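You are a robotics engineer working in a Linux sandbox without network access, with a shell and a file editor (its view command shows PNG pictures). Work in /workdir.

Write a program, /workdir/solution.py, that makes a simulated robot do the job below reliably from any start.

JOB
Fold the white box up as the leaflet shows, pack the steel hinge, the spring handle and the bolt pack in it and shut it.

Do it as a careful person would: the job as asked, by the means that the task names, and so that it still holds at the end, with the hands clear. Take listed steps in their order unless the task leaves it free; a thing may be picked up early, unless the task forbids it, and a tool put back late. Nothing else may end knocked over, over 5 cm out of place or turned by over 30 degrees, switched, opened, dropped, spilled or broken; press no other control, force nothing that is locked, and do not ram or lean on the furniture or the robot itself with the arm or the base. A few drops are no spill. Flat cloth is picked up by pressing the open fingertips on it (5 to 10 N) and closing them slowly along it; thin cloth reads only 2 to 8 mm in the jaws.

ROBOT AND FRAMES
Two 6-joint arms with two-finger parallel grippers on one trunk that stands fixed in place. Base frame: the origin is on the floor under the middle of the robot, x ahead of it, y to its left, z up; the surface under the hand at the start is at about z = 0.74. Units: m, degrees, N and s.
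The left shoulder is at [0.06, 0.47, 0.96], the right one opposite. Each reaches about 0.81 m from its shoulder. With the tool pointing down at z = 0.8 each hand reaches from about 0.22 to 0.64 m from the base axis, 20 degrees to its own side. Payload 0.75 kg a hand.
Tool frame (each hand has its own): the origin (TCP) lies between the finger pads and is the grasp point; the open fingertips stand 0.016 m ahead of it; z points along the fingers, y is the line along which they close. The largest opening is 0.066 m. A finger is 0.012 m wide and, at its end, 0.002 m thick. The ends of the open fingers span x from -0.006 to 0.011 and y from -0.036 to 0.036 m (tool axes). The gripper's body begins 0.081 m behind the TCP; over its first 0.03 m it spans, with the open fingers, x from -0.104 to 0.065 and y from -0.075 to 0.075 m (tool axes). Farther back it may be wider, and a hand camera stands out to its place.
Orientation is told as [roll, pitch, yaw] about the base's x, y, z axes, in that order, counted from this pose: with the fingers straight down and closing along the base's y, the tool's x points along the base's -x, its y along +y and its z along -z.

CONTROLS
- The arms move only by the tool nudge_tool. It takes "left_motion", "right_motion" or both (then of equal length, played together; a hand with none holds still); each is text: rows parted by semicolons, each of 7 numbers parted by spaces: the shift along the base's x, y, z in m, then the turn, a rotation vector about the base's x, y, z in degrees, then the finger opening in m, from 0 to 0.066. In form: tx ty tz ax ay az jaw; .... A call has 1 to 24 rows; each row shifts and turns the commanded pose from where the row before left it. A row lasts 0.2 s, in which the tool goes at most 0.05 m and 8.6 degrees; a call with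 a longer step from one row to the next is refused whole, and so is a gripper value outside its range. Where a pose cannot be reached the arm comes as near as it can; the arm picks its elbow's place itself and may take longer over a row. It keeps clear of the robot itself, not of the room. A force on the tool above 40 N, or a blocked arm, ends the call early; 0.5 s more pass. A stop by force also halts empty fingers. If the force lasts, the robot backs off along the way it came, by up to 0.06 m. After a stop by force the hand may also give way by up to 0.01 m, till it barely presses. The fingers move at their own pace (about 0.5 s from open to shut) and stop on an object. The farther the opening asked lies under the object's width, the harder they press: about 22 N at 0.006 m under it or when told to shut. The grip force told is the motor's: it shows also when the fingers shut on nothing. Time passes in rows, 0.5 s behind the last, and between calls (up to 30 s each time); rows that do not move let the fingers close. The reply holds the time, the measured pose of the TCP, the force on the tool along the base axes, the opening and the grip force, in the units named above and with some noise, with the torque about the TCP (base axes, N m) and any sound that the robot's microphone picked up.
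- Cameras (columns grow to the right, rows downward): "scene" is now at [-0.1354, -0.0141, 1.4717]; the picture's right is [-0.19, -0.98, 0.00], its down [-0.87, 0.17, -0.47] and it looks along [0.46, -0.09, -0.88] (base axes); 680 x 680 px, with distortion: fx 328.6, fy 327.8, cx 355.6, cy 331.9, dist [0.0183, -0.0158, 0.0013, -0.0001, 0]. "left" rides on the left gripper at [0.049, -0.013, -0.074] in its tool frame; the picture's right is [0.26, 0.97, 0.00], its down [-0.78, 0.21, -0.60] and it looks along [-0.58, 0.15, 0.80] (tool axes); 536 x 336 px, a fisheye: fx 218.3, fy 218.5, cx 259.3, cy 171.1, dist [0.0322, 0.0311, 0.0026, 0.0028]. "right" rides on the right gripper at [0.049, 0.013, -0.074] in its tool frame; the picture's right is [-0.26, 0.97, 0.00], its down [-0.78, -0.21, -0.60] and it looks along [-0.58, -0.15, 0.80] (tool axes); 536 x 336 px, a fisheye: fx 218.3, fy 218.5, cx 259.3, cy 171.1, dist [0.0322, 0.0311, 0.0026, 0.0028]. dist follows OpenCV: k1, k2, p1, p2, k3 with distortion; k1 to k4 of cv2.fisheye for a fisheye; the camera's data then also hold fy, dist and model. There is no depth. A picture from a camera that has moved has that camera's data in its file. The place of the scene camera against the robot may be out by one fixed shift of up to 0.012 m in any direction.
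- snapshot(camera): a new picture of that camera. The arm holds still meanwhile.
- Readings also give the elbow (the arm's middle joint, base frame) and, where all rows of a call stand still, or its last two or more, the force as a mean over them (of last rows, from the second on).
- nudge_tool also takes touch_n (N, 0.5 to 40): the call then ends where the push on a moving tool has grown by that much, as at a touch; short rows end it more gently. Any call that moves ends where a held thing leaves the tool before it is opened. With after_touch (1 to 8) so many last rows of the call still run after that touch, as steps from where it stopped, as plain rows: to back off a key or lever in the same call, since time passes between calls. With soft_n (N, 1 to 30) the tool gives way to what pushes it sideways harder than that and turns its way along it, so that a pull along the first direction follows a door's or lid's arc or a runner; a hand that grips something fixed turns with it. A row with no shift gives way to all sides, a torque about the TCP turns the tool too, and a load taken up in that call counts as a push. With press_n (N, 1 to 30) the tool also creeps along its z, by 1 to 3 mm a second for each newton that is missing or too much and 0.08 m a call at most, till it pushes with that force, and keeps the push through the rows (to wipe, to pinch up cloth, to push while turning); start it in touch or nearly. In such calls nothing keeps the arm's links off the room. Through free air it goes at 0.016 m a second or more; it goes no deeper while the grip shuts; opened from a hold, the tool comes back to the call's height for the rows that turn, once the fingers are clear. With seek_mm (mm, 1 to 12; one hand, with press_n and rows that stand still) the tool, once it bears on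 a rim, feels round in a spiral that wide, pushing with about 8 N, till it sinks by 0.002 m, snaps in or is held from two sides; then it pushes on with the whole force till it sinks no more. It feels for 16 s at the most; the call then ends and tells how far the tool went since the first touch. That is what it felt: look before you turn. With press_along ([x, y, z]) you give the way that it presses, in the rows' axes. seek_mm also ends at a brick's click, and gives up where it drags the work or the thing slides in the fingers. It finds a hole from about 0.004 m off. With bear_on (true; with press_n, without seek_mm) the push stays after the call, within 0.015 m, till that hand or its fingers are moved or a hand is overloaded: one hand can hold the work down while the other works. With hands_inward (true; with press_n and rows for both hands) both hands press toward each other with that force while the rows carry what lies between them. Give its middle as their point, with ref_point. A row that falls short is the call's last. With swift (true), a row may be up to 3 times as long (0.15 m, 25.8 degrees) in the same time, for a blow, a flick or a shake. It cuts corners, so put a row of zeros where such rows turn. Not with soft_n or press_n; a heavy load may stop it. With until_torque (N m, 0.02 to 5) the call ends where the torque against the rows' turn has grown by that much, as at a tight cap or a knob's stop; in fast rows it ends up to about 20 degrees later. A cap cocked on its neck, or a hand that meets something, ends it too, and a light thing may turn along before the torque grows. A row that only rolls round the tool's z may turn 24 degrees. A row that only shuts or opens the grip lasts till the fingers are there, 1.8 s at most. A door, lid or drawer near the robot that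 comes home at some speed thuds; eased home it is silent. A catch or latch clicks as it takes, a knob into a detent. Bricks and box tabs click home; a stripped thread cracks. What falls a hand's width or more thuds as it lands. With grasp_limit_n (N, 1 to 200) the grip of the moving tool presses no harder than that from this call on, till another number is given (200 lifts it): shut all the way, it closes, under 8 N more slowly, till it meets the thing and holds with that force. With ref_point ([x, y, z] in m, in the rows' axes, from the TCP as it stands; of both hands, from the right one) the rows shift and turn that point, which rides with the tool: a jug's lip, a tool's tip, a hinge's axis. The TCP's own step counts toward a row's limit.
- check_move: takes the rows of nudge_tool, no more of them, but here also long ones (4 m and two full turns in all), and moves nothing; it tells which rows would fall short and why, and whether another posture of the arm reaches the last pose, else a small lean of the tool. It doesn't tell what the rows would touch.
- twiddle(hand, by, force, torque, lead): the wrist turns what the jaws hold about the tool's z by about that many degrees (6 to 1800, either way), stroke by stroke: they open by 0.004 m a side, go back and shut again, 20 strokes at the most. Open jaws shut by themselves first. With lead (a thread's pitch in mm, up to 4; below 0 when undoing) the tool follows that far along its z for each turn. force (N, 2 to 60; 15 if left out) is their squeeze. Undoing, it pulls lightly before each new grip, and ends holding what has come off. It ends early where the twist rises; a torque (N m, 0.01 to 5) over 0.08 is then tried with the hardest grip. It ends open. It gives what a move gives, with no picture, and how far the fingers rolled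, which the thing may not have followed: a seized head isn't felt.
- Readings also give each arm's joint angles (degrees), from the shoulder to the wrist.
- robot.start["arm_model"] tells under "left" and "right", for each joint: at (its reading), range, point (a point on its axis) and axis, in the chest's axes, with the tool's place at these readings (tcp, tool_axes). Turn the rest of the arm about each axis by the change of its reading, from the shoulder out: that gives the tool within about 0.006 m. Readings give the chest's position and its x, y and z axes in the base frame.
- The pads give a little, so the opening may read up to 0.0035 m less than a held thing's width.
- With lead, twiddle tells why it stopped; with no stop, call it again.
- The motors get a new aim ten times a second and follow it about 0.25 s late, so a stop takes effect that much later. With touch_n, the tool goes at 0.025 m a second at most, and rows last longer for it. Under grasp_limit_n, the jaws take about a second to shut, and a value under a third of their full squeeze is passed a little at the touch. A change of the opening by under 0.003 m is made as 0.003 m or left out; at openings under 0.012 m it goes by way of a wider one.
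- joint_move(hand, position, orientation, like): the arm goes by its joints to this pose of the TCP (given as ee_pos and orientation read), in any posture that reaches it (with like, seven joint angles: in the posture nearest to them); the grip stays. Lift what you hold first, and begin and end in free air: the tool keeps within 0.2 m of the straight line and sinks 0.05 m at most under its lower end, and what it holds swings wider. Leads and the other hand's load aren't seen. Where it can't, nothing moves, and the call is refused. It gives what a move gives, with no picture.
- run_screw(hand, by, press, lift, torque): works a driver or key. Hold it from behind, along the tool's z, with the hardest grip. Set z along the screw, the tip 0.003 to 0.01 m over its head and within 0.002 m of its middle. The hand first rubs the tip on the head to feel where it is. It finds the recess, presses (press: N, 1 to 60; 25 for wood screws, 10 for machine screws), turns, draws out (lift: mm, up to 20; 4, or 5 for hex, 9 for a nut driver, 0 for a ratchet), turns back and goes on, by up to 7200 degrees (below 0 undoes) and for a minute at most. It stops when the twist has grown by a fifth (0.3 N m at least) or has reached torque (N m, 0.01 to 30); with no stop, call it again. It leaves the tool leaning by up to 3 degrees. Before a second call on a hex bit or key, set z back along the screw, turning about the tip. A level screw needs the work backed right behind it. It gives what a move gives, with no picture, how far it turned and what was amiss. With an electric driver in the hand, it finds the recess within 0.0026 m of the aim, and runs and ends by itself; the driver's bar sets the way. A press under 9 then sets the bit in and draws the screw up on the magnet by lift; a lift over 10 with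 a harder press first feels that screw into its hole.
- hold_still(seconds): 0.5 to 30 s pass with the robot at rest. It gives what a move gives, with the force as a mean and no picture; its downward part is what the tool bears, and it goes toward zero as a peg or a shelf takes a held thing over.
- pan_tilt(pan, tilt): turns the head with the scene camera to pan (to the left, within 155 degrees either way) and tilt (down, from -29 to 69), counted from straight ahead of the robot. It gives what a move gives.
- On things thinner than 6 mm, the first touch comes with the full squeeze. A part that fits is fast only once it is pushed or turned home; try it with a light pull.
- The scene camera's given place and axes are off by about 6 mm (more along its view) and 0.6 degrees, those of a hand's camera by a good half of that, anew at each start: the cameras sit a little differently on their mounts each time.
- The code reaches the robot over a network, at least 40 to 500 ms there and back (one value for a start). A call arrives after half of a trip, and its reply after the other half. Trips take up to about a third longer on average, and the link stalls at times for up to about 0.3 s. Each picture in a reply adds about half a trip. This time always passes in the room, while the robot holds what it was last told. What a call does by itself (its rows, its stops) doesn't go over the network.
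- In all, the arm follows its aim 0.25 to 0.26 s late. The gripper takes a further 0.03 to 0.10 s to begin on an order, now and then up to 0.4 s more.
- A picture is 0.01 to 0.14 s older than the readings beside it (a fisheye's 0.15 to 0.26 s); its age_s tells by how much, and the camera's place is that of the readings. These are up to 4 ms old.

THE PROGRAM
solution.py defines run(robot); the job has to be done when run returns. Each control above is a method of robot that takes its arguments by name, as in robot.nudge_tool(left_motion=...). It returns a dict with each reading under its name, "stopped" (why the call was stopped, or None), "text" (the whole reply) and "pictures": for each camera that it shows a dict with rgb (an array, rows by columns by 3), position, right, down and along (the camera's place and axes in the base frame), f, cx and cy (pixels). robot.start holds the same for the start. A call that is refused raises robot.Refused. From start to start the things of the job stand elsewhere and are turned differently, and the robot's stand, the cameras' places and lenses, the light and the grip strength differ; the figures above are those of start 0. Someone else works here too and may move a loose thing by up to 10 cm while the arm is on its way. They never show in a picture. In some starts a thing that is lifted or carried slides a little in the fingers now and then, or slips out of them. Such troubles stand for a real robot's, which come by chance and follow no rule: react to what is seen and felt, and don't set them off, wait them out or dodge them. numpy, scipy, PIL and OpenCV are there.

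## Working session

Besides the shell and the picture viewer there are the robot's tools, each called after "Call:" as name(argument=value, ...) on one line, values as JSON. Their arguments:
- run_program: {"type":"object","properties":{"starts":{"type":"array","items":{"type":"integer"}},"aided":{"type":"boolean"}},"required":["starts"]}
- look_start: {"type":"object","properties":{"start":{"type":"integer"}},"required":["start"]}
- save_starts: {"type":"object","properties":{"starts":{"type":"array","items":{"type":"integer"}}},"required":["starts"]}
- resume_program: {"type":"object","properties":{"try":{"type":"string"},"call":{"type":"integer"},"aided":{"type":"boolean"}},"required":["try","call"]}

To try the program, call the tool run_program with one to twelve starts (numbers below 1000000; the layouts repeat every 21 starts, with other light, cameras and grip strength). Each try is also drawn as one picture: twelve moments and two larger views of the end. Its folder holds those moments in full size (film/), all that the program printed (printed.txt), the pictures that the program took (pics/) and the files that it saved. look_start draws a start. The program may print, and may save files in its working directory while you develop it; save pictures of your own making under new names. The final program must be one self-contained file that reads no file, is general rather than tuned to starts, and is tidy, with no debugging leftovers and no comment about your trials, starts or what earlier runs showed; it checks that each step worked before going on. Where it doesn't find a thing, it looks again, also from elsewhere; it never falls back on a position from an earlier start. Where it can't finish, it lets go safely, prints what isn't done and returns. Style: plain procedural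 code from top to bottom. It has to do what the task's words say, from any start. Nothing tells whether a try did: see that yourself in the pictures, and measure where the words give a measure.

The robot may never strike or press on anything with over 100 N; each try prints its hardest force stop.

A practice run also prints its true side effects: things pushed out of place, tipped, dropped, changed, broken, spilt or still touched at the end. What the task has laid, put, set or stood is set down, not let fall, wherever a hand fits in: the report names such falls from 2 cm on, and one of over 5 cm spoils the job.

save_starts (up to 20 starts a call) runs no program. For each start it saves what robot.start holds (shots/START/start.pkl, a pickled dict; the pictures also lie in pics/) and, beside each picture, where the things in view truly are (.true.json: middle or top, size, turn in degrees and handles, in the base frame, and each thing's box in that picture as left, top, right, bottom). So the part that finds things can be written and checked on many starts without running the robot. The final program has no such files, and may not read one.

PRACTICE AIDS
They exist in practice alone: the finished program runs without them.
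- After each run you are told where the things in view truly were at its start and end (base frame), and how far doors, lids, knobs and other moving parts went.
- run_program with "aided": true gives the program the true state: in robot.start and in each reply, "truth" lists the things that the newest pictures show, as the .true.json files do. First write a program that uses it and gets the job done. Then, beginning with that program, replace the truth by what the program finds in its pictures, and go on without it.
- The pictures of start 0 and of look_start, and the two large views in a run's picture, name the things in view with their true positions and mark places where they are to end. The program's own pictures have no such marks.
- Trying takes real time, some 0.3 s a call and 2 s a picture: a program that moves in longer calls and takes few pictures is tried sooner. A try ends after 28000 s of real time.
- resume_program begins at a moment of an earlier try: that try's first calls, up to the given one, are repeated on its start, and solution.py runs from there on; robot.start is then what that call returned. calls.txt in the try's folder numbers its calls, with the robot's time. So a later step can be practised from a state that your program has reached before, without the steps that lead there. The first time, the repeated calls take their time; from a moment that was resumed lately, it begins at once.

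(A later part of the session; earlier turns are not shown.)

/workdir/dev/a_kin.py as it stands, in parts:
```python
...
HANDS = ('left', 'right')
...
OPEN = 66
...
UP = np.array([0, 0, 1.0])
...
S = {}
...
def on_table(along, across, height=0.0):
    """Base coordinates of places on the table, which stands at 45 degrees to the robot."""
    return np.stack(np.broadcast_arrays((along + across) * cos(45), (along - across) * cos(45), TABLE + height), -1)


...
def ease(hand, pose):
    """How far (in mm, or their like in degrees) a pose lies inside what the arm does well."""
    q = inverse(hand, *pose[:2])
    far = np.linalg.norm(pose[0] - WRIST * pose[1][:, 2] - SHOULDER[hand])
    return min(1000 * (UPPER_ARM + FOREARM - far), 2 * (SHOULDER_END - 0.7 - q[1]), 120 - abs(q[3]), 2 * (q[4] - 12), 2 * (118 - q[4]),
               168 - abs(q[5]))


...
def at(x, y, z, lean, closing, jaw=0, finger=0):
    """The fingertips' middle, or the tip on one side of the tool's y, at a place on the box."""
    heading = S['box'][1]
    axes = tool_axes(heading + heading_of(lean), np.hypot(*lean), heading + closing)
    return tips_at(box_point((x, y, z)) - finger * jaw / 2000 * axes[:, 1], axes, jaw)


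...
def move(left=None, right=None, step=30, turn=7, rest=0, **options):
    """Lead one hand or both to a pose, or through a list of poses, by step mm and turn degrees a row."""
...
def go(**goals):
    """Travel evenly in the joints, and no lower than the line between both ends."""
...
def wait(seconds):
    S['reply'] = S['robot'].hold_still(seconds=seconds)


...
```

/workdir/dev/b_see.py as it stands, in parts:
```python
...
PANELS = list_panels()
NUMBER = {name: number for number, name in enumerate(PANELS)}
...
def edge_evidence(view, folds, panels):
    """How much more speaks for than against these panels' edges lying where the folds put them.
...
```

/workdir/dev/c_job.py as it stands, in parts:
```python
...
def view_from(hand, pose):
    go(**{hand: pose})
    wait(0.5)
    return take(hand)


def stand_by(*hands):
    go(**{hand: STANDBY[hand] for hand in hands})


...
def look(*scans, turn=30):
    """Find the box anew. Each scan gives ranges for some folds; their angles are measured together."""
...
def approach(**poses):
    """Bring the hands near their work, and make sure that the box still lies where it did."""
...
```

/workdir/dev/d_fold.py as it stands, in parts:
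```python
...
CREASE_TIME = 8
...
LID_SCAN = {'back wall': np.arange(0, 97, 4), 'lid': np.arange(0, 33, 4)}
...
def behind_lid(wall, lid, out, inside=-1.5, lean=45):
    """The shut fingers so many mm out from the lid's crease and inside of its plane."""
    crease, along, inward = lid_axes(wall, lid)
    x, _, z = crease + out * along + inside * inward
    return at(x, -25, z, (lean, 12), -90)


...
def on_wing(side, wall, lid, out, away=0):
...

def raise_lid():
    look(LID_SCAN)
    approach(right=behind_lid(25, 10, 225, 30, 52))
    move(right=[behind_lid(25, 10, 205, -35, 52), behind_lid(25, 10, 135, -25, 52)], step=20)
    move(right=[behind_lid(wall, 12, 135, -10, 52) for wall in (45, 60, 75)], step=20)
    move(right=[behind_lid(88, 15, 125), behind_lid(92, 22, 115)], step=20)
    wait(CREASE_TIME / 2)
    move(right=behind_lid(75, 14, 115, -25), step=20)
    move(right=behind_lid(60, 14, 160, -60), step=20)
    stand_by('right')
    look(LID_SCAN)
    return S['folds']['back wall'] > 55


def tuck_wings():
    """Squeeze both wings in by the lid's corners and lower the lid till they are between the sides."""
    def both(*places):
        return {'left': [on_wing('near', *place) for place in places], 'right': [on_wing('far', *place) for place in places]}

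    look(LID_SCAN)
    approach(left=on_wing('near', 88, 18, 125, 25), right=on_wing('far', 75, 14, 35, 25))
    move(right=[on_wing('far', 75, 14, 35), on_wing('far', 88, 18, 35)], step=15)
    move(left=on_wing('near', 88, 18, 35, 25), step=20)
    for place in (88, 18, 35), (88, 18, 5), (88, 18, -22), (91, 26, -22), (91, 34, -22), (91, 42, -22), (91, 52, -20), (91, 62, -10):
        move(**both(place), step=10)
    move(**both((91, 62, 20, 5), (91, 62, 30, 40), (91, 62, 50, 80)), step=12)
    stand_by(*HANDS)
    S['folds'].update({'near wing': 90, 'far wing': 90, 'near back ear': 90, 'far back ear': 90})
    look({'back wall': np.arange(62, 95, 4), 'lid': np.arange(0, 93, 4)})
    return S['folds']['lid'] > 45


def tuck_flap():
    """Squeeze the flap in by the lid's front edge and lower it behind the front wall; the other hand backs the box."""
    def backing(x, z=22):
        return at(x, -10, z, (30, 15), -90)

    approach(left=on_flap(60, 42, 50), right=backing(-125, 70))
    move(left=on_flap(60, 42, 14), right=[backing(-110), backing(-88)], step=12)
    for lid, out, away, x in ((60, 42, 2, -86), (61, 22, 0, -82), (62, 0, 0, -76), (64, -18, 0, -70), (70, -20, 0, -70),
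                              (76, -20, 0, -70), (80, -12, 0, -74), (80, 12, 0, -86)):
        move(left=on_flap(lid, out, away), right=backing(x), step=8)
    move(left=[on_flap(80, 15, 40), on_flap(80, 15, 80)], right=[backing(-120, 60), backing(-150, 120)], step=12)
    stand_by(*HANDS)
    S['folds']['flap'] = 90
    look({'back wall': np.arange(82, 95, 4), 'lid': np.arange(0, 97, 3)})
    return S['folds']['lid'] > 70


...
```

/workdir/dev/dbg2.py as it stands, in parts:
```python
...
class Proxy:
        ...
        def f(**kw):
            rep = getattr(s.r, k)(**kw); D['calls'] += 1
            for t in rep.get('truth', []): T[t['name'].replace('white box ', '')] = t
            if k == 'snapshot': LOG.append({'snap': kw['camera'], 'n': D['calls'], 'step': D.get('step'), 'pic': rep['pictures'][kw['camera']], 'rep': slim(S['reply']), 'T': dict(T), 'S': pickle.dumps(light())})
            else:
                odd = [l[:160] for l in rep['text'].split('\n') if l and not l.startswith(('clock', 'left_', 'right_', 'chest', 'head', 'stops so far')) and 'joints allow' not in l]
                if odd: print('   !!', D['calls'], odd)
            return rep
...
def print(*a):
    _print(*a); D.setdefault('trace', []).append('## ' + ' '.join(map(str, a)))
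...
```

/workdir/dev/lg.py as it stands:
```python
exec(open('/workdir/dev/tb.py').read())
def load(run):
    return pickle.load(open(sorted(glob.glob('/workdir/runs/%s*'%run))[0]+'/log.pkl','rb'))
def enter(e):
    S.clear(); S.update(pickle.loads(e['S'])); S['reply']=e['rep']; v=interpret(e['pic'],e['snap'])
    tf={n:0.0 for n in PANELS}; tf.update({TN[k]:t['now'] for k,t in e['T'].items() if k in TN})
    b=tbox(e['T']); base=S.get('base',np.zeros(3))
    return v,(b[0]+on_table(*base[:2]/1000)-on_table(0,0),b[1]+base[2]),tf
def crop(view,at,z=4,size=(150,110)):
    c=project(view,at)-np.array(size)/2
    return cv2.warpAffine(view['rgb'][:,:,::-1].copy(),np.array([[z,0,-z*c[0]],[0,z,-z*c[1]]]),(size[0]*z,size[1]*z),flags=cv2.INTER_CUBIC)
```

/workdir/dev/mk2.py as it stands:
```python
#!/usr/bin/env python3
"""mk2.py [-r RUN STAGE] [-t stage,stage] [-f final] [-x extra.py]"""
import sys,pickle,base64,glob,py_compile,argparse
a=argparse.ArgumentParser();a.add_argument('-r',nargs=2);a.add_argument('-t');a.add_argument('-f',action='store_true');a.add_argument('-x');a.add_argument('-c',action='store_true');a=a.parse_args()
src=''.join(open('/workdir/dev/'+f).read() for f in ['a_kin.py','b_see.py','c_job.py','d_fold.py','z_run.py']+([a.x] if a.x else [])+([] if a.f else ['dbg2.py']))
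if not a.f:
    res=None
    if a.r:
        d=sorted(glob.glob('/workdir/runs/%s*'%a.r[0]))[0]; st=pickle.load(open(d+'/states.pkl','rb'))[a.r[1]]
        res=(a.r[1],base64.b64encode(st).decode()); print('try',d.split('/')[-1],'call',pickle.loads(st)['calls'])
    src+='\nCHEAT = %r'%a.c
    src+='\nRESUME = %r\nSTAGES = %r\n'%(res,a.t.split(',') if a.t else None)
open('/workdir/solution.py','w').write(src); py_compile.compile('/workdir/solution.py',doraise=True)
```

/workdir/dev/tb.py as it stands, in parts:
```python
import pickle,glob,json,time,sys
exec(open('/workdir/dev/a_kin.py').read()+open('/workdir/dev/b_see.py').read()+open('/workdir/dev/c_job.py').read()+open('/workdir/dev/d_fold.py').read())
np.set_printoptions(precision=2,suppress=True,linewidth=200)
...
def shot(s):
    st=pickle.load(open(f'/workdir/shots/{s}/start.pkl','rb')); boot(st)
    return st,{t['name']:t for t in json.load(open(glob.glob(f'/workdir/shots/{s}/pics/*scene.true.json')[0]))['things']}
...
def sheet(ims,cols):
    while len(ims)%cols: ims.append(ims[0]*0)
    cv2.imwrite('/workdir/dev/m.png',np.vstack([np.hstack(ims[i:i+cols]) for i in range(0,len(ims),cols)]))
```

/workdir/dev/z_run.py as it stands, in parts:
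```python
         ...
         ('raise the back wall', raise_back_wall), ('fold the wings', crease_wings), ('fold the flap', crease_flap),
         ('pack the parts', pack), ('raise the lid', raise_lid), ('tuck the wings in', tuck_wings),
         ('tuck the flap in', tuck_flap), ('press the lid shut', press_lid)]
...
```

```bash
cd /workdir/dev; for r in 046 047 048 049 050; do echo "--- $r"; cat ../runs/${r}_start5/printed.txt | sed 's/RS[0-9]*.*IW[0-9]*//' | cut -c1-170 | head -30; done | head -120
```

```text
--- 046
162 flat    s279 n281 a72 | BW41 LID8 LW80 RW60 FL-11 | r -188,-104,120 e -4,-3,0 F 3,-6,-3 j42
163 flat    s279 n281 a72 | BW40 LID10 LW101 RW60 FL-11 | r -187,-92,121 e -5,-10,2 F 2,-7,-1 j42
164 flat    s276 n284 a70 | BW39 LID12 LW117 RW60 FL-11 | r -181,-82,122 e -7,-11,3 F 2,-7,-0 j39
165 flat    s276 n285 a68 | BW38 LID13 LW117 RW60 FL-11 | r -177,-82,122 e -9,-17,5 F -1,-9,2 j36
166 flat    s276 n286 a67 | BW36 LID14 LW118 RW60 FL-10 | r -177,-82,122 e -11,-22,6 F -2,-10,3 j31
167 flat    s276 n286 a67 | BW38 LID14 LW128 RW60 FL-16 | r -178,-80,121 e -13,-28,8 F -6,-11,5 j21
168 flat    s276 n286 a66 | BW38 LID16 LW144 RW60 FL-20 | r -177,-83,120 e -15,-33,9 F -12,-11,12 j14
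170 held    s278 n285 a65 | BW36 LID18 LW146 RW60 FL-21 | r -177,-84,118 e -14,-30,7 F -9,-7,8 j13
171 open    s276 n289 a61 | BW39 LID11 LW86 RW60 FL-11 | r -161,-97,119 e -1,0,-2 F -3,3,-1 j66
172 rest    s276 n290 a61 | BW39 LID11 LW86 RW60 FL-11
--- 047
162 flat    s279 n281 a72 | BW41 LID8 LW84 RW60 FL-11 | r -189,-101,120 e -4,-5,1 F 3,-6,-3 j42
163 flat    s277 n283 a70 | BW40 LID10 LW103 RW60 FL-11 | r -186,-92,122 e -6,-10,2 F 1,-7,-1 j42
164 flat    s276 n284 a69 | BW41 LID12 LW108 RW60 FL-11 | r -183,-81,123 e -7,-11,3 F 2,-7,-2 j42
165 flat    s275 n285 a68 | BW41 LID13 LW97 RW60 FL-8 | r -180,-81,125 e -9,-12,2 F -2,-5,-0 j38
166 flat    s275 n285 a68 | BW39 LID15 LW105 RW60 FL-6 | r -179,-80,126 e -8,-11,2 F -3,-3,1 j29
167 flat    s276 n286 a68 | BW41 LID14 LW121 RW60 FL-12 | r -179,-78,126 e -6,-11,4 F -1,-5,-0 j24
   !! 168 ['stopped in row 3 (right hand): the held thing left the tool; the commanded pose is now the measured one']
168 flat    s276 n286 a68 | BW43 LID10 LW146 RW60 FL-14 | r -179,-77,125 e 0,0,0 F -2,-1,2 j12
   !! 169 ['stopped in row 2 (right hand): the held thing left the tool; the commanded pose is now the measured one']
169 flat    s276 n286 a68 | BW46 LID9 LW164 RW60 FL-13 | r -177,-77,127 e 0,0,0 F -1,0,1 j7
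171 held    s276 n286 a68 | BW46 LID8 LW155 RW60 FL-10 | r -179,-80,127 e -1,-2,-0 F -1,-2,1 j8
172 open    s276 n286 a68 | BW42 LID8 LW93 RW60 FL-10 | r -169,-93,127 e 2,-2,5 F -3,3,1 j66
173 rest    s276 n286 a68 | BW42 LID8 LW93 RW60 FL-10
--- 048
177 pinch   s276 n286 a68 | BW40 LID13 LW93 RW60 FL-4 | r -224,-14,171 e 0,-3,2 F -1,-0,1 j2
178 flap    s277 n286 a69 | BW14 LID13 LW93 RW60 FL92 | r -259,-14,97 e 0,-5,5 F -7,2,2 j2
180 back    s277 n287 a69 | BW42 LID11 LW93 RW60 FL50 | r -206,-12,176 e 2,-7,4 F 4,-3,-7 j2
182 rest    s277 n287 a69 | BW25 LID11 LW93 RW60 FL50
189 grip    s278 n284 a69 | BW24 LID10 LW93 RW60 FL50 | l 245,-113,3 e 1,-4,2 F 3,10,4 j50
191 lifted  s278 n284 a69 | BW24 LID10 LW93 RW60 FL50 | l 244,-107,92 e -0,1,-8 F -1,-2,-6 j50
193 down    s278 n284 a69 | BW24 LID10 LW93 RW60 FL50 | l -26,35,7 e -1,-0,3 F 3,4,5 j50
198 grip    s278 n279 a70 | BW24 LID10 LW93 RW60 FL50 | l 145,-191,6 e 1,-3,2 F 2,9,3 j23
200 lifted  s278 n279 a70 | BW24 LID10 LW93 RW60 FL50 | l 146,-187,91 e 2,-0,-9 F -1,-2,-6 j23
202 down    s278 n281 a70 | BW24 LID10 LW93 RW60 FL50 | l 32,-5,12 e -4,-2,5 F 3,6,5 j23
209 grip    s282 n279 a70 | BW24 LID10 LW92 RW60 FL50 | r -83,-281,3 e 2,-2,-1 F 2,-2,4 j39
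211 lifted  s282 n279 a70 | BW24 LID10 LW92 RW60 FL50 | r -84,-280,97 e 2,-1,-3 F 6,-7,-4 j39
213 down    s282 n279 a70 | BW24 LID10 LW92 RW60 FL50 | r -28,-40,7 e -0,-1,0 F -5,3,4 j39
218 packed  s282 n282 a71 | BW24 LID10 LW92 RW60 FL50
steel hinge [-21.  34.  12.] 2.0 0
spring handle [35.  2. 15.] 90.0 0
bolt pack [-26. -40.  13.] -179.0 0
221 under   s282 n282 a71 | BW24 LID10 LW92 RW60 FL50 | r -254,-29,85 e 1,-4,4 F -2,2,3 j0
222 up      s282 n282 a71 | BW68 LID18 LW92 RW60 FL50 | r -111,-28,188 e 1,-3,1 F -4,2,1 j0
223 up      s282 n282 a71 | BW90 LID24 LW92 RW60 FL50 | r -33,-29,163 e 1,-4,3 F -5,2,1 j0
226 tuck    s288 n290 a71 | BW90 LID22 LW92 RW76 FL50 | l -29,93,147 e -5,2,3 F 5,7,0 j0 | r -38,-18,161 e 2,-3,-0 F 6,-4,-3 j0
227 tuck    s288 n290 a71 | BW90 LID23 LW92 RW80 FL50 | l -28,92,144 e -9,3,4 F -1,2,3 j0 | r -38,-18,161 e 1,-4,1 F 6,-4,-2 j0
228 tuck    s293 n291 a69 | BW90 LID29 LW92 RW83 FL50 | l -14,91,131 e -5,1,2 F -6,-4,-2 j0 | r -25,-15,153 e 1,-6,2 F -6,3,2 j0
229 tuck    s293 n291 a69 | BW90 LID39 LW92 RW80 FL50 | l -2,92,118 e -4,0,3 F -6,-6,-2 j0 | r -8,-14,140 e 1,-8,2 F -7,2,3 j0
230 tuck    s309 n286 a71 | BW90 LID40 LW92 RW79 FL50 | l -5,94,102 e -1,-2,3 F -0,-1,2 j0 | r -8,-14,138 e 4,-11,14 F -9,0,13 j0
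231 tuck    s330 n277 a73 | BW91 LID40 LW92 RW74 FL50 | l -18,100,84 e -1,-4,3 F -1,-1,2 j0 | r -20,-13,122 e 6,-15,24 F -12,3,18 j0
232 free    s330 n278 a73 | BW91 LID40 LW92 RW72 FL50
Traceback (most recent call last):
  File "solution.py", line 278, in run
    globals()[name]()
--- 049
200 under   s283 n272 a74 | BW25 LID10 LW60 RW60 FL54 | r -255,-26,79 e -1,-1,-2 F -2,2,2 j0
201 up      s282 n271 a74 | BW69 LID17 LW60 RW58 FL54 | r -115,-28,182 e -3,-2,-5 F -5,3,0 j0
202 up      s291 n204 a110 TILT1 | BW67 LID20 LW60 RW46 FL49 | r -113,-24,155 e -6,-2,-5 F -2,5,2 j0
204 rest    s290 n204 a110 | BW51 LID15 LW60 RW52 FL49
   !! 208 ['heard: thud, thud']
209 tuck    s405 n-1 a85 TILT166 | BW20 LID9 LW62 RW52 FL49 | l -299,-30,157 e -3,0,-1 F -11,-5,-0 j66 | r -250,-147,143 e -20,27,-5 F -5,5,3 j66
210 tuck    s405 n-1 a85 TILT166 | BW20 LID9 LW62 RW52 FL49 | l -287,-59,161 e -3,-1,2 F 9,4,-1 j66 | r -245,-144,140 e -4,2,-9 F 5,-5,-2 j66
211 tuck    s405 n-1 a85 TILT166 | BW20 LID9 LW62 RW52 FL49 | l -285,-67,160 e -12,15,1 F 5,8,-1 j65 | r -257,-129,138 e -4,-8,-10 F 11,-13,-2 j65
212 tuck    s405 n-1 a85 TILT166 | BW20 LID9 LW62 RW52 FL49 | l -265,-60,151 e -12,13,1 F -9,-1,-0 j66 | r -240,-121,132 e -6,-9,-7 F -7,5,1 j66
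213 tuck    s405 n-1 a85 TILT166 | BW20 LID9 LW62 RW52 FL49 | l -248,-61,143 e -8,7,2 F -7,-5,-1 j66 | r -230,-115,123 e -6,-7,-8 F -9,8,0 j66
214 tuck    s405 n-1 a85 TILT166 | BW20 LID9 LW62 RW52 FL49 | l -231,-65,132 e -1,-2,1 F -7,-5,-2 j66 | r -216,-103,112 e -1,-1,-7 F -8,7,1 j66
215 tuck    s405 n-1 a85 TILT166 | BW20 LID9 LW62 RW52 FL49 | l -222,-58,117 e -2,-2,1 F -7,-4,-2 j66 | r -207,-98,90 e -3,1,-14 F 1,-0,-1 j66
   !! 216 ['right hand out of reach, approached as far as the arm can: row 1 (row 1: joint 2 at its end (1 is at the shoulder); short by 0.007 m and 1.0 degrees)']
216 tuck    s405 n-1 a85 TILT166 | BW20 LID9 LW62 RW52 FL49 | l -220,-53,111 e 0,0,0 F -5,-4,-2 j66 | r -207,-98,90 e 0,0,0 F -3,2,-0 j66
   !! 217 ['right hand out of reach, approached as far as the arm can: row 1 (row 1: joint 2 at its end (1 is at the shoulder); short by 0.01 m and 1.0 degrees)']
217 free    s405 n-1 a85 TILT166 | BW20 LID9 LW62 RW52 FL49
Traceback (most recent call last):
  File "solution.py", line 278, in run
    globals()[name]()
    ~~~~~~~~~~~~~~~^^
  File "solution.py", line 476, in tuck
    if ang('LID') < 48: raise Exception('not in')
                        ^^^^^^^^^^^^^^^^^^^^^^^^^
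Exception: not in

--- 050
200 under   s283 n272 a74 | BW25 LID10 LW60 RW60 FL54 | r -255,-25,78 e -1,-0,-2 F -2,2,2 j0
201 up      s283 n272 a74 | BW69 LID18 LW60 RW60 FL54 | r -114,-26,182 e -2,-1,-5 F -4,3,-0 j0
202 up      s283 n272 a74 | BW90 LID24 LW60 RW60 FL54 | r -36,-28,157 e -2,-3,-3 F -4,2,2 j0
204 rest    s283 n272 a74 | BW67 LID16 LW60 RW60 FL54
207 in      s283 n272 a74 | BW87 LID18 LW60 RW60 FL54 | r -50,-79,143 e -3,-1,-5 F -5,4,1 j66
209 tuck    s283 n272 a74 | BW87 LID18 LW60 RW60 FL54 | l -50,81,158 e -2,1,-0 F -9,-8,0 j66 | r -49,-79,143 e -2,-1,-5 F -5,5,1 j66
210 tuck    s283 n272 a74 | BW85 LID19 LW73 RW84 FL54 | l -56,58,160 e -8,8,2 F 8,10,-1 j66 | r -54,-61,143 e -7,-12,-5 F 2,-8,-2 j66
211 tuck    s284 n274 a76 | BW80 LID23 LW94 RW116 FL54 | l -64,49,160 e -18,22,2 F 10,17,1 j66 | r -64,-50,143 e -17,-32,-5 F 1,-11,-2 j66
212 tuck    s283 n276 a77 | BW87 LID26 LW102 RW117 FL54 | l -39,48,149 e -17,20,-1 F -7,0,-0 j66 | r -39,-48,138 e -15,-31,-1 F -5,-2,3 j66
213 tuck    s282 n276 a77 | BW89 LID32 LW103 RW117 FL54 | l -24,46,141 e -16,19,-0 F -6,2,1 j66 | r -25,-48,130 e -13,-31,-0 F -6,-4,4 j66
214 tuck    s282 n276 a78 | BW88 LID43 LW104 RW118 FL54 | l -11,44,129 e -15,18,-2 F -5,2,-0 j66 | r -15,-49,119 e -13,-32,-1 F -5,-3,4 j66
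215 tuck    s282 n278 a78 | BW88 LID54 LW104 RW120 FL54 | l 5,44,111 e -12,15,-4 F -6,3,-2 j66 | r -2,-48,104 e -12,-30,-1 F -5,-4,4 j66
216 tuck    s284 n276 a78 | BW90 LID62 LW103 RW118 FL54 | l 18,44,95 e -8,7,-2 F -6,-2,-5 j66 | r 8,-48,88 e -7,-19,0 F -4,-2,4 j66
217 free    s286 n274 a77 | BW90 LID60 LW87 RW89 FL54
```

```bash
cd /workdir/dev; python3 - <<'E'
s=open('d_fold.py').read()
a=s.index("def raise_lid"); b=s.index("def tuck_flap")
s=s[:a]+'''def tuck_wings():
    """Lift the lid from behind, squeeze both wings in by its corners and lower it till they are between the sides."""
    def both(*places):
        return {'left': [on_wing('near', *place) for place in places], 'right': [on_wing('far', *place) for place in places]}

    look(LID_SCAN)
    approach(left=on_wing('near', 88, 18, 125, 25), right=behind_lid(25, 10, 225, 30, 52))
    move(right=[behind_lid(25, 10, 205, -35, 52), behind_lid(25, 10, 135, -25, 52)], step=20)
    move(right=[behind_lid(wall, 12, 135, -10, 52) for wall in (45, 60, 75)], step=20)
    move(right=[behind_lid(88, 15, 125), behind_lid(92, 22, 115)], step=20)
    wait(CREASE_TIME / 2)
    move(right=behind_lid(75, 14, 115, -25), step=20)
    go(right=on_wing('far', 75, 14, 35, 25))
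    move(right=[on_wing('far', 75, 14, 35), on_wing('far', 88, 18, 35)], step=15)
    move(left=on_wing('near', 88, 18, 35, 25), step=20)
    for place in (88, 18, 35), (88, 18, 5), (88, 18, -22), (91, 26, -22), (91, 34, -22), (91, 42, -22), (91, 52, -20), (91, 62, -10):
        move(**both(place), step=10)
    move(**both((91, 62, 20, 5), (91, 62, 30, 40), (91, 62, 50, 80)), step=12)
    stand_by(*HANDS)
    S['folds'].update({'near wing': 90, 'far wing': 90, 'near back ear': 90, 'far back ear': 90})
    look({'back wall': np.arange(62, 95, 4), 'lid': np.arange(0, 93, 4)})
    return S['folds']['lid'] > 45


'''+s[b:]
open('d_fold.py','w').write(s)
s=open('z_run.py').read()
s=s.replace("('raise the lid', raise_lid), ","")
open('z_run.py','w').write(s)
import pickle,glob
p='/workdir/runs/056_start5/states.pkl'; st=pickle.load(open(p,'rb')); st['tuck_wings']=st['raise_lid']; pickle.dump(st,open(p,'wb'))
E
cat > x_views.py <<'E'

def side_views():
    for hand, pose in (('right', at(20, -190, 130, (0, 30), 0, OPEN)), ('left', at(190, 0, 130, (-30, 0), 90, OPEN))):
        view_from(hand, pose); stand_by(hand)
for _n in ('tuck_wings', 'tuck_flap', 'press_lid'):
    def _g(f=globals()[_n]):
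        r = f(); side_views(); return r
    _g.__name__ = _n; globals()[_n] = _g
E
cat > t17.py <<'E'
exec(open('tb.py').read())
st,T=shot(5); S['box']=(on_table(0.285,0.262),74)
for h,pt in (('right',(0,-190,130)),('left',(190,0,130))):
  for lean in ((0,30),(20,20),(30,10),(30,0),(-30,0),(-25,-15),(0,0)):
    print(h,lean,[round(ease(h,at(*pt,lean,c,66))) for c in range(0,360,45)])
E
python3 t17.py
```

```text
right (0, 30) [-135, -135, -135, -135, -135, -135, -135, -135]
right (20, 20) [-58, -58, -58, -58, -58, -58, -58, -58]
right (30, 10) [-7, -7, -7, -7, -7, -9, -7, -7]
right (30, 0) [16, 16, 16, 16, 16, -12, 16, 16]
right (-30, 0) [-162, -162, -162, -162, -162, -162, -162, -162]
right (-25, -15) [-121, -121, -121, -121, -121, -121, -121, -121]
right (0, 0) [-75, -75, -75, -75, -75, -75, -75, -75]
left (0, 30) [15, 15, 15, 15, 5, 15, 15, 15]
left (20, 20) [23, 23, 23, 9, 12, 23, 23, 23]
left (30, 10) [38, 38, 38, 3, 18, 38, 38, 38]
left (30, 0) [63, 63, 42, -3, 24, 63, 63, 63]
left (-30, 0) [86, 86, 86, 44, -1, 22, 67, 86]
left (-25, -15) [57, 57, 57, 47, 2, 19, 57, 57]
left (0, 0) [84, 84, 58, 13, 8, 53, 84, 84]
```

```bash
cd /workdir/dev; sed -i "s/at(20, -190, 130, (0, 30), 0, OPEN)/at(-60, -200, 130, (30, 10), 160, OPEN)/; s/at(190, 0, 130, (-30, 0), 90, OPEN)/at(175, 0, 120, (-15, 0), 270, OPEN)/" x_views.py; ./mk2.py -c -r 056 tuck_wings -x x_views.py
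```

```text
try 056_start5 call 389
```

Call:
resume_program(try="056_start5", call=389, aided=true)

```text
start 5: the program ran to its end; ended at 897 s after 69 calls; force stops 0; side effects: none; picture: runs/057_start5/film.png
truly, at the start (base frame, m): white box middle [0.398, -0.147, 0.742], turned 136.0 degrees; steel hinge middle [0.549, 0.127, 0.749], turned -122.0 degrees; white box inside top [0.397, -0.148, 0.743], turned 136.0 degrees; spring handle middle [0.584, 0.012, 0.752], turned -151.0 degrees; bolt pack middle [0.63, -0.174, 0.75], turned -111.0 degrees; white box left back ear middle [0.404, -0.303, 0.741], turned to 0.0 degrees (shut 90.0, open 0.0); white box left side middle [0.479, -0.226, 0.742], turned to 0.0 degrees (shut 90.0, open 0.0); white box back wall middle [0.322, -0.225, 0.741], turned to 0.0 degrees (shut 90.0, open 0.0); white box left lid wing middle [0.322, -0.372, 0.741], turned to 0.0 degrees (shut 90.0, open 0.0); leaflet middle [0.504, -0.495, 0.873], turned -136.0 degrees; white box lid middle [0.251, -0.298, 0.741], turned to 0.0 degrees (shut 90.0, open 0.0); white box right front ear middle [0.392, 0.009, 0.742], turned to -0.0 degrees (shut 90.0, open 0.0); white box right side middle [0.317, -0.068, 0.742], turned to -0.0 degrees (shut 90.0, open 0.0); white box left front ear middle [0.554, -0.149, 0.742], turned to -0.0 degrees (shut 90.0, open 0.0); white box right back ear middle [0.242, -0.145, 0.741], turned to 0.0 degrees (shut 90.0, open 0.0); white box front wall middle [0.474, -0.07, 0.742], turned to -0.0 degrees (shut 90.0, open 0.0)
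truly, at the end (base frame, m): leaflet middle [0.504, -0.495, 0.873], turned -136.0 degrees; white box lid flap middle [0.416, 0.108, 0.794], turned to 42.8 degrees (shut 90.0, open 0.0); white box front wall middle [0.415, 0.104, 0.768], turned to 89.5 degrees (shut 90.0, open 0.0); white box right lid wing middle [0.315, 0.041, 0.781], turned to 87.8 degrees (shut 90.0, open 0.0); white box right side middle [0.311, 0.044, 0.768], turned to 89.0 degrees (shut 90.0, open 0.0); white box lid middle [0.394, 0.017, 0.801], turned to 87.3 degrees (shut 90.0, open 0.0); white box left side middle [0.481, 0.004, 0.768], turned to 89.0 degrees (shut 90.0, open 0.0); white box back wall middle [0.377, -0.056, 0.768], turned to 87.8 degrees (shut 90.0, open 0.0)
truly, parts that move: white box left back ear turns from 90 (shut) to 0 (open) degrees: 0 at the start, 0 to 90 on the way, 90 at the end; white box left side turns from 90 (shut) to 0 (open) degrees: 0 at the start, 0 to 89 on the way, 89 at the end; white box back wall turns from 90 (shut) to 0 (open) degrees: 0 at the start, 0 to 90.5 on the way, 87.8 at the end; white box left lid wing turns from 90 (shut) to 0 (open) degrees: 0 at the start, 0 to 104.1 on the way, 87.8 at the end; white box lid turns from 90 (shut) to 0 (open) degrees: 0 at the start, 0 to 88.3 on the way, 87.3 at the end; white box right front ear turns from 90 (shut) to 0 (open) degrees: -0 at the start, -0 to 89.6 on the way, 89.6 at the end; white box right side turns from 90 (shut) to 0 (open) degrees: -0 at the start, -0 to 89 on the way, 89 at the end; white box left front ear turns from 90 (shut) to 0 (open) degrees: -0 at the start, -0 to -0 on the way, -0 at the end
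== tuck_wings 389
390 look s 0,-0,0 BW~28 LID~0 | s288 n269 a74 RS89 RF90 FW90 WT82 IW97 BW23 LID10 LW61 RW59 FL54
413 look s 0,0,0 BW~94 LID~56 | s290 n272 a76 RS89 LS89 RF90 RB90 LB90 FW90 WT82 IW97 BW90 LID61 LW87 RW87 FL54
== tuck_flap 421
435 look s -0,-0,-1 BW~86 LID~72 | s297 n263 a77 RS89 LS89 RF90 RB90 LB90 FW90 WT82 IW97 BW86 LID74 LW87 RW87 FL70
== press_lid 443
450 look s 1,-1,-0 BW~86 LID~88 | s297 n263 a77 RS89 LS89 RF90 RB90 LB90 FW90 WT82 IW97 BW88 LID87 LW88 RW88 FL43
end 458 s297 n263 a77 RS89 LS89 RF90 RB90 LB90 FW90 WT82 IW97 BW88 LID87 LW88 RW88 FL43
```

```bash
cd /workdir/dev; sed 's/RS89.*IW97//' ../runs/057_start5/trace.txt | cut -c1-200 | sed -n '10,50p'; echo; for r in 051 052; do cat ../runs/${r}_start5/printed.txt | sed 's/RS[0-9]*.*IW[0-9]*//' | cut -c1-170 | head -16; done
cat > t18.py <<'E'
exec(open('lg.py').read())
L=load(sys.argv[1]); ims=[]
for e in L:
    if e['n']<int(sys.argv[2]): continue
    v,b,tf=enter(e); print(e['n'],e['snap'],end='; ')
    ims.append(crop(v,b[0]+0.04*UP,4,(110,80)) if e['snap']=='scene' else cv2.resize(v['rgb'][:,37:499,::-1],(440,320)))
sheet(ims[:12],3)
E
python3 t18.py 057 410
```

```text
401   s288 n270 a74  BW88 LID17 LW61 RW59 FL54 | l -71,89,169 e 0,-1,3 F 7,5,-1 j66
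402   s288 n270 a74  BW88 LID17 LW61 RW59 FL54 | l -49,79,159 e -2,-0,0 F -8,-7,1 j66 | r -50,-80,143 e -2,-2,-5 F -6,4,1 j66
403   s288 n270 a74  BW85 LID19 LW74 RW80 FL54 | l -55,56,161 e -7,7,3 F 8,9,-0 j66 | r -55,-61,144 e -8,-13,-4 F 4,-8,-2 j66
404   s288 n271 a75  BW82 LID21 LW93 RW115 FL54 | l -64,43,160 e -16,20,2 F 9,15,-0 j66 | r -62,-54,145 e -15,-32,-3 F 3,-13,-2 j66
405   s288 n272 a76  BW89 LID24 LW101 RW116 FL54 | l -41,40,149 e -16,17,-0 F -6,0,1 j66 | r -38,-53,140 e -12,-32,1 F -6,-2,3 j66
406   s288 n274 a77  BW89 LID32 LW102 RW116 FL54 | l -28,39,141 e -15,16,-0 F -5,1,0 j66 | r -26,-53,131 e -12,-32,1 F -5,-3,4 j66
407   s287 n274 a77  BW88 LID42 LW104 RW116 FL54 | l -15,38,129 e -14,15,-2 F -5,1,-1 j66 | r -15,-53,120 e -11,-31,1 F -5,-3,3 j66
408   s287 n274 a77  BW88 LID53 LW104 RW116 FL54 | l -1,37,112 e -12,13,-3 F -6,0,-3 j66 | r -4,-52,106 e -11,-30,2 F -5,-3,5 j66
409   s288 n273 a77  BW88 LID62 LW104 RW113 FL54 | l 14,40,95 e -7,6,-2 F -6,-4,-5 j66 | r 8,-51,90 e -6,-19,1 F -6,-0,6 j66
410   s290 n272 a76  BW90 LID61 LW87 RW87 FL54 | l -16,123,173 e -1,-3,4 F -0,-1,-3 j66 | r -24,-123,151 e -2,1,-8 F 1,-1,-4 j66
412   s290 n272 a76  BW90 LID61 LW87 RW87 FL54 | l 260,164,227 e -1,0,6 F -1,-5,-0 j66 | r -416,-21,244 e -2,3,4 F 2,-3,2 j66
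## 413 look s 0,0,0 BW~94 LID~56 | s290 n272 a76  BW90 LID61 LW87 RW87 FL54
414   s290 n272 a76  BW90 LID61 LW87 RW87 FL54 | r -62,-198,126 e -2,2,-4 F -7,8,-0 j66
417   s290 n272 a76  BW90 LID61 LW87 RW87 FL54 | r -415,-6,245 e -2,0,5 F 2,-2,2 j66
418   s290 n272 a76  BW90 LID61 LW87 RW87 FL54 | l 173,-3,123 e -2,-3,3 F 2,5,-0 j66
421   s290 n272 a76  BW90 LID61 LW87 RW87 FL54 | l 267,156,228 e 0,-2,8 F -0,-5,0 j66
## == tuck_flap 421
422   s290 n272 a76  BW90 LID61 LW87 RW87 FL54 | l 51,9,178 e 0,-1,2 F 5,6,-1 j66 | r -126,-11,69 e -1,-1,-1 F -3,2,2 j0
424   s290 n272 a76  BW90 LID61 LW87 RW87 FL54 | l 55,10,140 e -1,0,2 F -0,1,2 j66 | r -91,-9,20 e -3,1,-1 F -4,3,1 j0
425   s290 n272 a76  BW90 LID61 LW87 RW87 FL54 | l 55,9,128 e -2,-1,3 F -0,-0,4 j66 | r -90,-10,19 e -4,-0,-3 F -5,3,3 j0
426   s291 n272 a76  BW90 LID59 LW87 RW87 FL62 | l 44,6,116 e 2,-4,6 F 6,5,3 j66 | r -88,-12,18 e -6,-2,-4 F -7,3,1 j0
427   s295 n271 a76  BW89 LID62 LW87 RW87 FL104 | l 30,2,103 e 6,-8,5 F 6,4,4 j66 | r -86,-15,16 e -9,-5,-6 F -10,4,2 j0
428   s300 n273 a76  BW84 LID68 LW87 RW87 FL122 | l 24,-4,96 e 15,-14,9 F 13,7,9 j66 | r -84,-18,13 e -14,-8,-9 F -15,4,1 j0
429   s301 n274 a76  BW85 LID72 LW87 RW87 FL123 | l 26,-6,87 e 16,-16,11 F 2,-5,6 j66 | r -84,-18,13 e -13,-8,-9 F -13,4,1 j0
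430   s301 n274 a76  BW86 LID76 LW87 RW87 FL124 | l 29,-7,76 e 17,-16,10 F 5,-3,6 j66 | r -84,-18,13 e -13,-8,-9 F -12,4,1 j0
431   s300 n273 a76  BW86 LID79 LW87 RW87 FL124 | l 30,-5,70 e 10,-14,8 F -2,-8,1 j66 | r -83,-15,16 e -9,-5,-6 F 1,-5,-5 j0
432   s297 n263 a77  BW88 LID77 LW87 RW87 FL112 | l 40,8,72 e -4,-2,6 F -5,-6,-1 j66 | r -88,-8,20 e -2,2,-2 F 5,-5,-4 j0
433   s297 n263 a77  BW86 LID74 LW87 RW87 FL70 | l 63,9,155 e -1,-1,4 F -1,0,-4 j66 | r -152,-7,120 e -2,2,0 F 3,-4,-3 j0
434   s297 n263 a77  BW86 LID74 LW87 RW87 FL70 | l 266,158,227 e -0,0,7 F -2,-5,0 j66 | r -414,-4,242 e -0,3,2 F 2,-3,0 j66
## 435 look s -0,-0,-1 BW~86 LID~72 | s297 n263 a77  BW86 LID74 LW87 RW87 FL70
436   s297 n263 a77  BW86 LID74 LW87 RW87 FL70 | r -63,-198,125 e -3,2,-5 F -7,9,-1 j66
439   s297 n263 a77  BW86 LID74 LW87 RW87 FL70 | r -426,-8,245 e -2,3,5 F 1,-3,1 j66
440   s297 n263 a77  BW86 LID74 LW87 RW87 FL70 | l 174,-3,124 e -1,-3,4 F 1,6,1 j66
443   s297 n263 a77  BW86 LID74 LW87 RW87 FL70 | l 257,152,229 e 0,-1,9 F -2,-4,0 j66
## == press_lid 443
444   s297 n263 a77  BW86 LID74 LW87 RW87 FL70 | l 43,-3,114 e -2,-2,4 F 3,4,0 j0
446   s297 n263 a77  BW89 LID88 LW88 RW88 FL33 | l 44,-3,65 e -1,-3,8 F 2,2,9 j0
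448   s297 n263 a77  BW88 LID87 LW88 RW88 FL43 | l 44,-1,122 e -1,-1,2 F -1,-0,-3 j0
449   s297 n263 a77  BW88 LID87 LW88 RW88 FL43 | l 254,152,226 e -3,-1,6 F -1,-5,-0 j66
## 450 look s 1,-1,-0 BW~86 LID~88 | s297 n263 a77  BW88 LID87 LW88 RW88 FL43
451   s297 n263 a77  BW88 LID87 LW88 RW88 FL43 | r -61,-200,125 e -0,-0,-5 F -7,9,-0 j66

221 stop    s286 n274 a77 | BW90 LID58 LW87 RW88 | l 53,10,140 e -3,1,2 F -1,-0,2 j66 | r -89,-9,17 e -1,1,-5 F -5,4,2 j0
222 flap    s286 n274 a77 | BW90 LID58 LW87 RW88 | l 55,10,128 e -3,-0,3 F -1,1,3 j66 | r -89,-10,16 e -3,0,-6 F -6,4,2 j0
223 flap    s288 n274 a78 | BW90 LID60 LW87 RW88 | l 41,6,114 e 1,-4,4 F 5,4,2 j66 | r -90,-9,16 e -5,-1,-6 F -8,4,2 j0
224 flap    s290 n273 a78 | BW89 LID63 LW87 RW88 | l 25,3,102 e 5,-8,4 F 10,6,2 j66 | r -90,-12,14 e -9,-4,-8 F -10,4,2 j0
225 flap    s294 n276 a77 | BW85 LID69 LW87 RW88 | l 17,1,96 e 15,-14,9 F 15,9,10 j66 | r -91,-11,11 e -15,-7,-11 F -14,4,0 j0
226 flap    s295 n278 a77 | BW85 LID73 LW87 RW88 | l 20,0,87 e 17,-17,11 F 2,-5,5 j66 | r -92,-10,10 e -15,-8,-11 F -14,4,3 j0
227 flap    s295 n278 a77 | BW86 LID77 LW87 RW88 | l 23,-0,76 e 17,-18,10 F 5,-3,5 j66 | r -91,-10,10 e -15,-8,-11 F -14,4,2 j0
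228 flap    s294 n276 a78 | BW86 LID80 LW87 RW88 | l 24,-0,71 e 10,-15,9 F -1,-7,1 j66 | r -91,-7,12 e -10,-4,-10 F 0,-4,-5 j0
229 flap    s292 n269 a79 | BW88 LID78 LW87 RW88 | l 32,5,73 e -3,-3,7 F -5,-6,-1 j66 | r -96,-5,17 e -1,3,-5 F 5,-4,-3 j0
230 free    s292 n269 a79 | BW87 LID78 LW87 RW88
233 press   s292 n269 a79 | BW88 LID90 LW88 RW88 | l 44,-3,63 e -1,-2,3 F 1,1,5 j0
234 press   s292 n269 a79 | BW88 LID93 LW88 RW88 | l 44,-3,56 e -1,-3,4 F 0,-0,5 j0
235 press   s292 n269 a79 | BW88 LID95 LW88 RW88 | l 43,-4,52 e -2,-4,10 F 3,3,14 j0
236 press   s291 n273 a79 | BW88 LID95 LW88 RW88 | l 44,-4,52 e -4,-6,20 F 10,11,24 j0
238 free    s291 n274 a79 | BW88 LID95 LW88 RW88
241 later   s291 n274 a79 | BW88 LID95 LW88 RW88 FL85
== first_survey 2 t2
  4 look s err -8.2,6.7,-0.3  | s177 n385 a46 
  5 look s err -8.2,6.7,-0.3  | s177 n385 a46 
 32 look s err -8.3,6.7,-0.3  | s177 n385 a46 
    cal views [7] L -0.1,-0.0,0.1,0.1,1.9,-0.4,-0.0,0.0,0.7,0.1,-0.0,0.0,-0.1,-0.1,6.7,2.5 R -0.6,-0.3,0.1,2.2,1.0,-1.6,0.0,0.0,-1.1,-0.1,0.2,-0.2,-0.1,0.0,-0.6,-3.6
== clear_the_way 34 t47
 35 look s err -2.8,-5.5,-0.4  | s177 n385 a46 
 46 carry steel hinge left (0, 3, -9) to 570,260 was off 8,-5
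 47 look s err -2.8,-5.5,-0.4  | s177 n385 a46 
   !! 51 ['left hand out of reach, approached as far as the arm can: row 9 (row 9: joint 2 at its end (1 is at the shoulder); short by 0.013 m and 0.0 degrees)']
Trouble while trying to clear_the_way: a pose was out of reach
 59 look s err -2.8,-5.4,-0.4  | s177 n385 a46 
   !! 63 ['left hand out of reach, approached as far as the arm can: row 9 (row 9: joint 2 at its end (1 is at the shoulder); short by 0.011 m and 0.0 degrees)']
Trouble while trying to clear_the_way: a pose was out of reach
 71 look s err -2.8,-5.5,-0.4  | s177 n385 a46 
   !! 75 ['left hand out of reach, approached as far as the arm can: row 8 (row 8: joint 2 at its end (1 is at the shoulder); short by 0.005 m and 0.0 degrees)']
413 scene; 416 right; 420 left; 423 scene; 435 scene; 438 right; 442 left; 445 scene; 450 scene; 453 right; 457 left; 
```

View /workdir/dev/m.png

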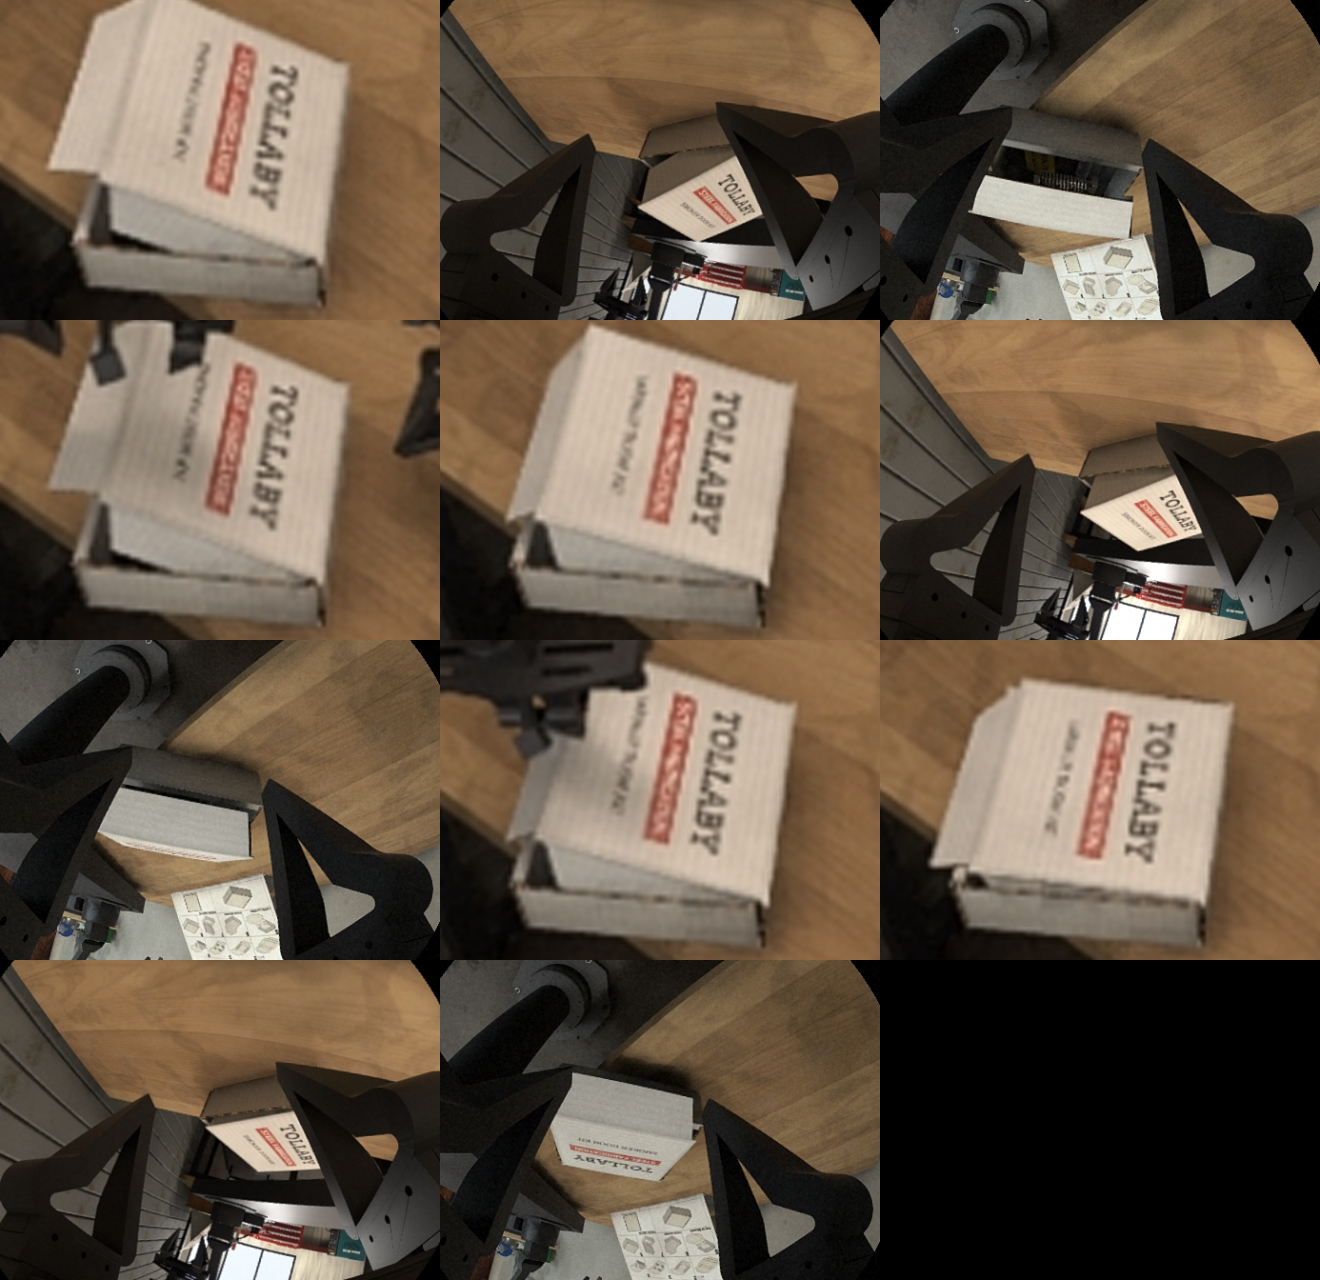

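```bash
cd /workdir/dev; cat > t19.py <<'E'
exec(open('lg.py').read())
L=load('057')
for e in L:
    if e['n']<410 or e['n'] in (423,445): continue
    v,b,tf=enter(e); S['box']=b; S['folds'].update({k:x for k,x in tf.items() if k in ('back wall','lid','flap','near wing','far wing')})
    if e['snap']!='scene':
        sure=[NUMBER[n] for n in PANELS if n not in ('flap','near wing','far wing')]
    print(e['n'],e['snap'],{k:round(tf[k]) for k in ('back wall','lid','flap','near wing','far wing')})
    for n in ('near wing','far wing','flap'):
        print('   ',n,[round(edge_evidence(v,{**S['folds'],n:a},[NUMBER[n],NUMBER['lid']])) for a in range(30,101,10)])
E
python3 t19.py
```

```text
413 scene {'back wall': 90, 'lid': 61, 'flap': 54, 'near wing': 87, 'far wing': 87}
    near wing [25, 24, 23, 22, 22, 22, 22, 22]
    far wing [-14, 4, 33, 33, 34, 34, 35, 36]
    flap [-1, 11, 49, 29, 5, 2, 0, 11]
416 right {'back wall': 90, 'lid': 61, 'flap': 54, 'near wing': 87, 'far wing': 87}
    near wing [-2, -2, -2, -2, -2, -2, -2, -2]
    far wing [-3, -3, -3, -3, -3, -3, -3, -3]
    flap [-4, -4, -5, -5, -5, -5, -5, -5]
420 left {'back wall': 90, 'lid': 61, 'flap': 54, 'near wing': 87, 'far wing': 87}
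    near wing [-18, -18, -18, -18, -18, -18, -18, -18]
    far wing [-29, -29, -28, -29, -25, -15, -18, -18]
    flap [-38, -37, -39, -9, -11, -16, -19, -22]
435 scene {'back wall': 86, 'lid': 74, 'flap': 70, 'near wing': 87, 'far wing': 87}
    near wing [44, 45, 44, 40, 40, 40, 40, 40]
    far wing [1, 13, 54, 54, 54, 55, 55, 56]
    flap [10, 11, 13, 23, 63, 30, 39, 38]
438 right {'back wall': 86, 'lid': 74, 'flap': 70, 'near wing': 87, 'far wing': 87}
    near wing [0, 0, 0, 0, 0, 0, 0, 0]
    far wing [0, 0, 0, 0, 0, 0, 0, 0]
    flap [0, 0, 0, 0, 0, 0, 0, 0]
442 left {'back wall': 86, 'lid': 74, 'flap': 70, 'near wing': 87, 'far wing': 87}
    near wing [38, 39, 40, 42, 45, 48, 51, 53]
    far wing [23, 24, 24, 28, 31, 38, 46, 47]
    flap [15, 15, 15, 37, 43, 42, 42, 42]
450 scene {'back wall': 88, 'lid': 87, 'flap': 43, 'near wing': 88, 'far wing': 88}
    near wing [22, 22, 22, 33, 44, 34, 34, 34]
    far wing [-2, 7, 49, 49, 49, 49, 50, 50]
    flap [19, 59, 35, 18, 35, 35, 35, 35]
453 right {'back wall': 88, 'lid': 87, 'flap': 43, 'near wing': 88, 'far wing': 88}
    near wing [0, 0, 0, 0, 0, 0, 0, 0]
    far wing [0, 0, 0, 0, 0, 0, 0, 0]
    flap [0, -1, 0, 0, 0, 0, 0, 0]
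457 left {'back wall': 88, 'lid': 87, 'flap': 43, 'near wing': 88, 'far wing': 88}
    near wing [23, 22, 25, 33, 33, 33, 34, 35]
    far wing [11, 10, 34, 25, 26, 29, 30, 31]
    flap [33, 34, 34, 34, 34, 34, 34, 34]
```

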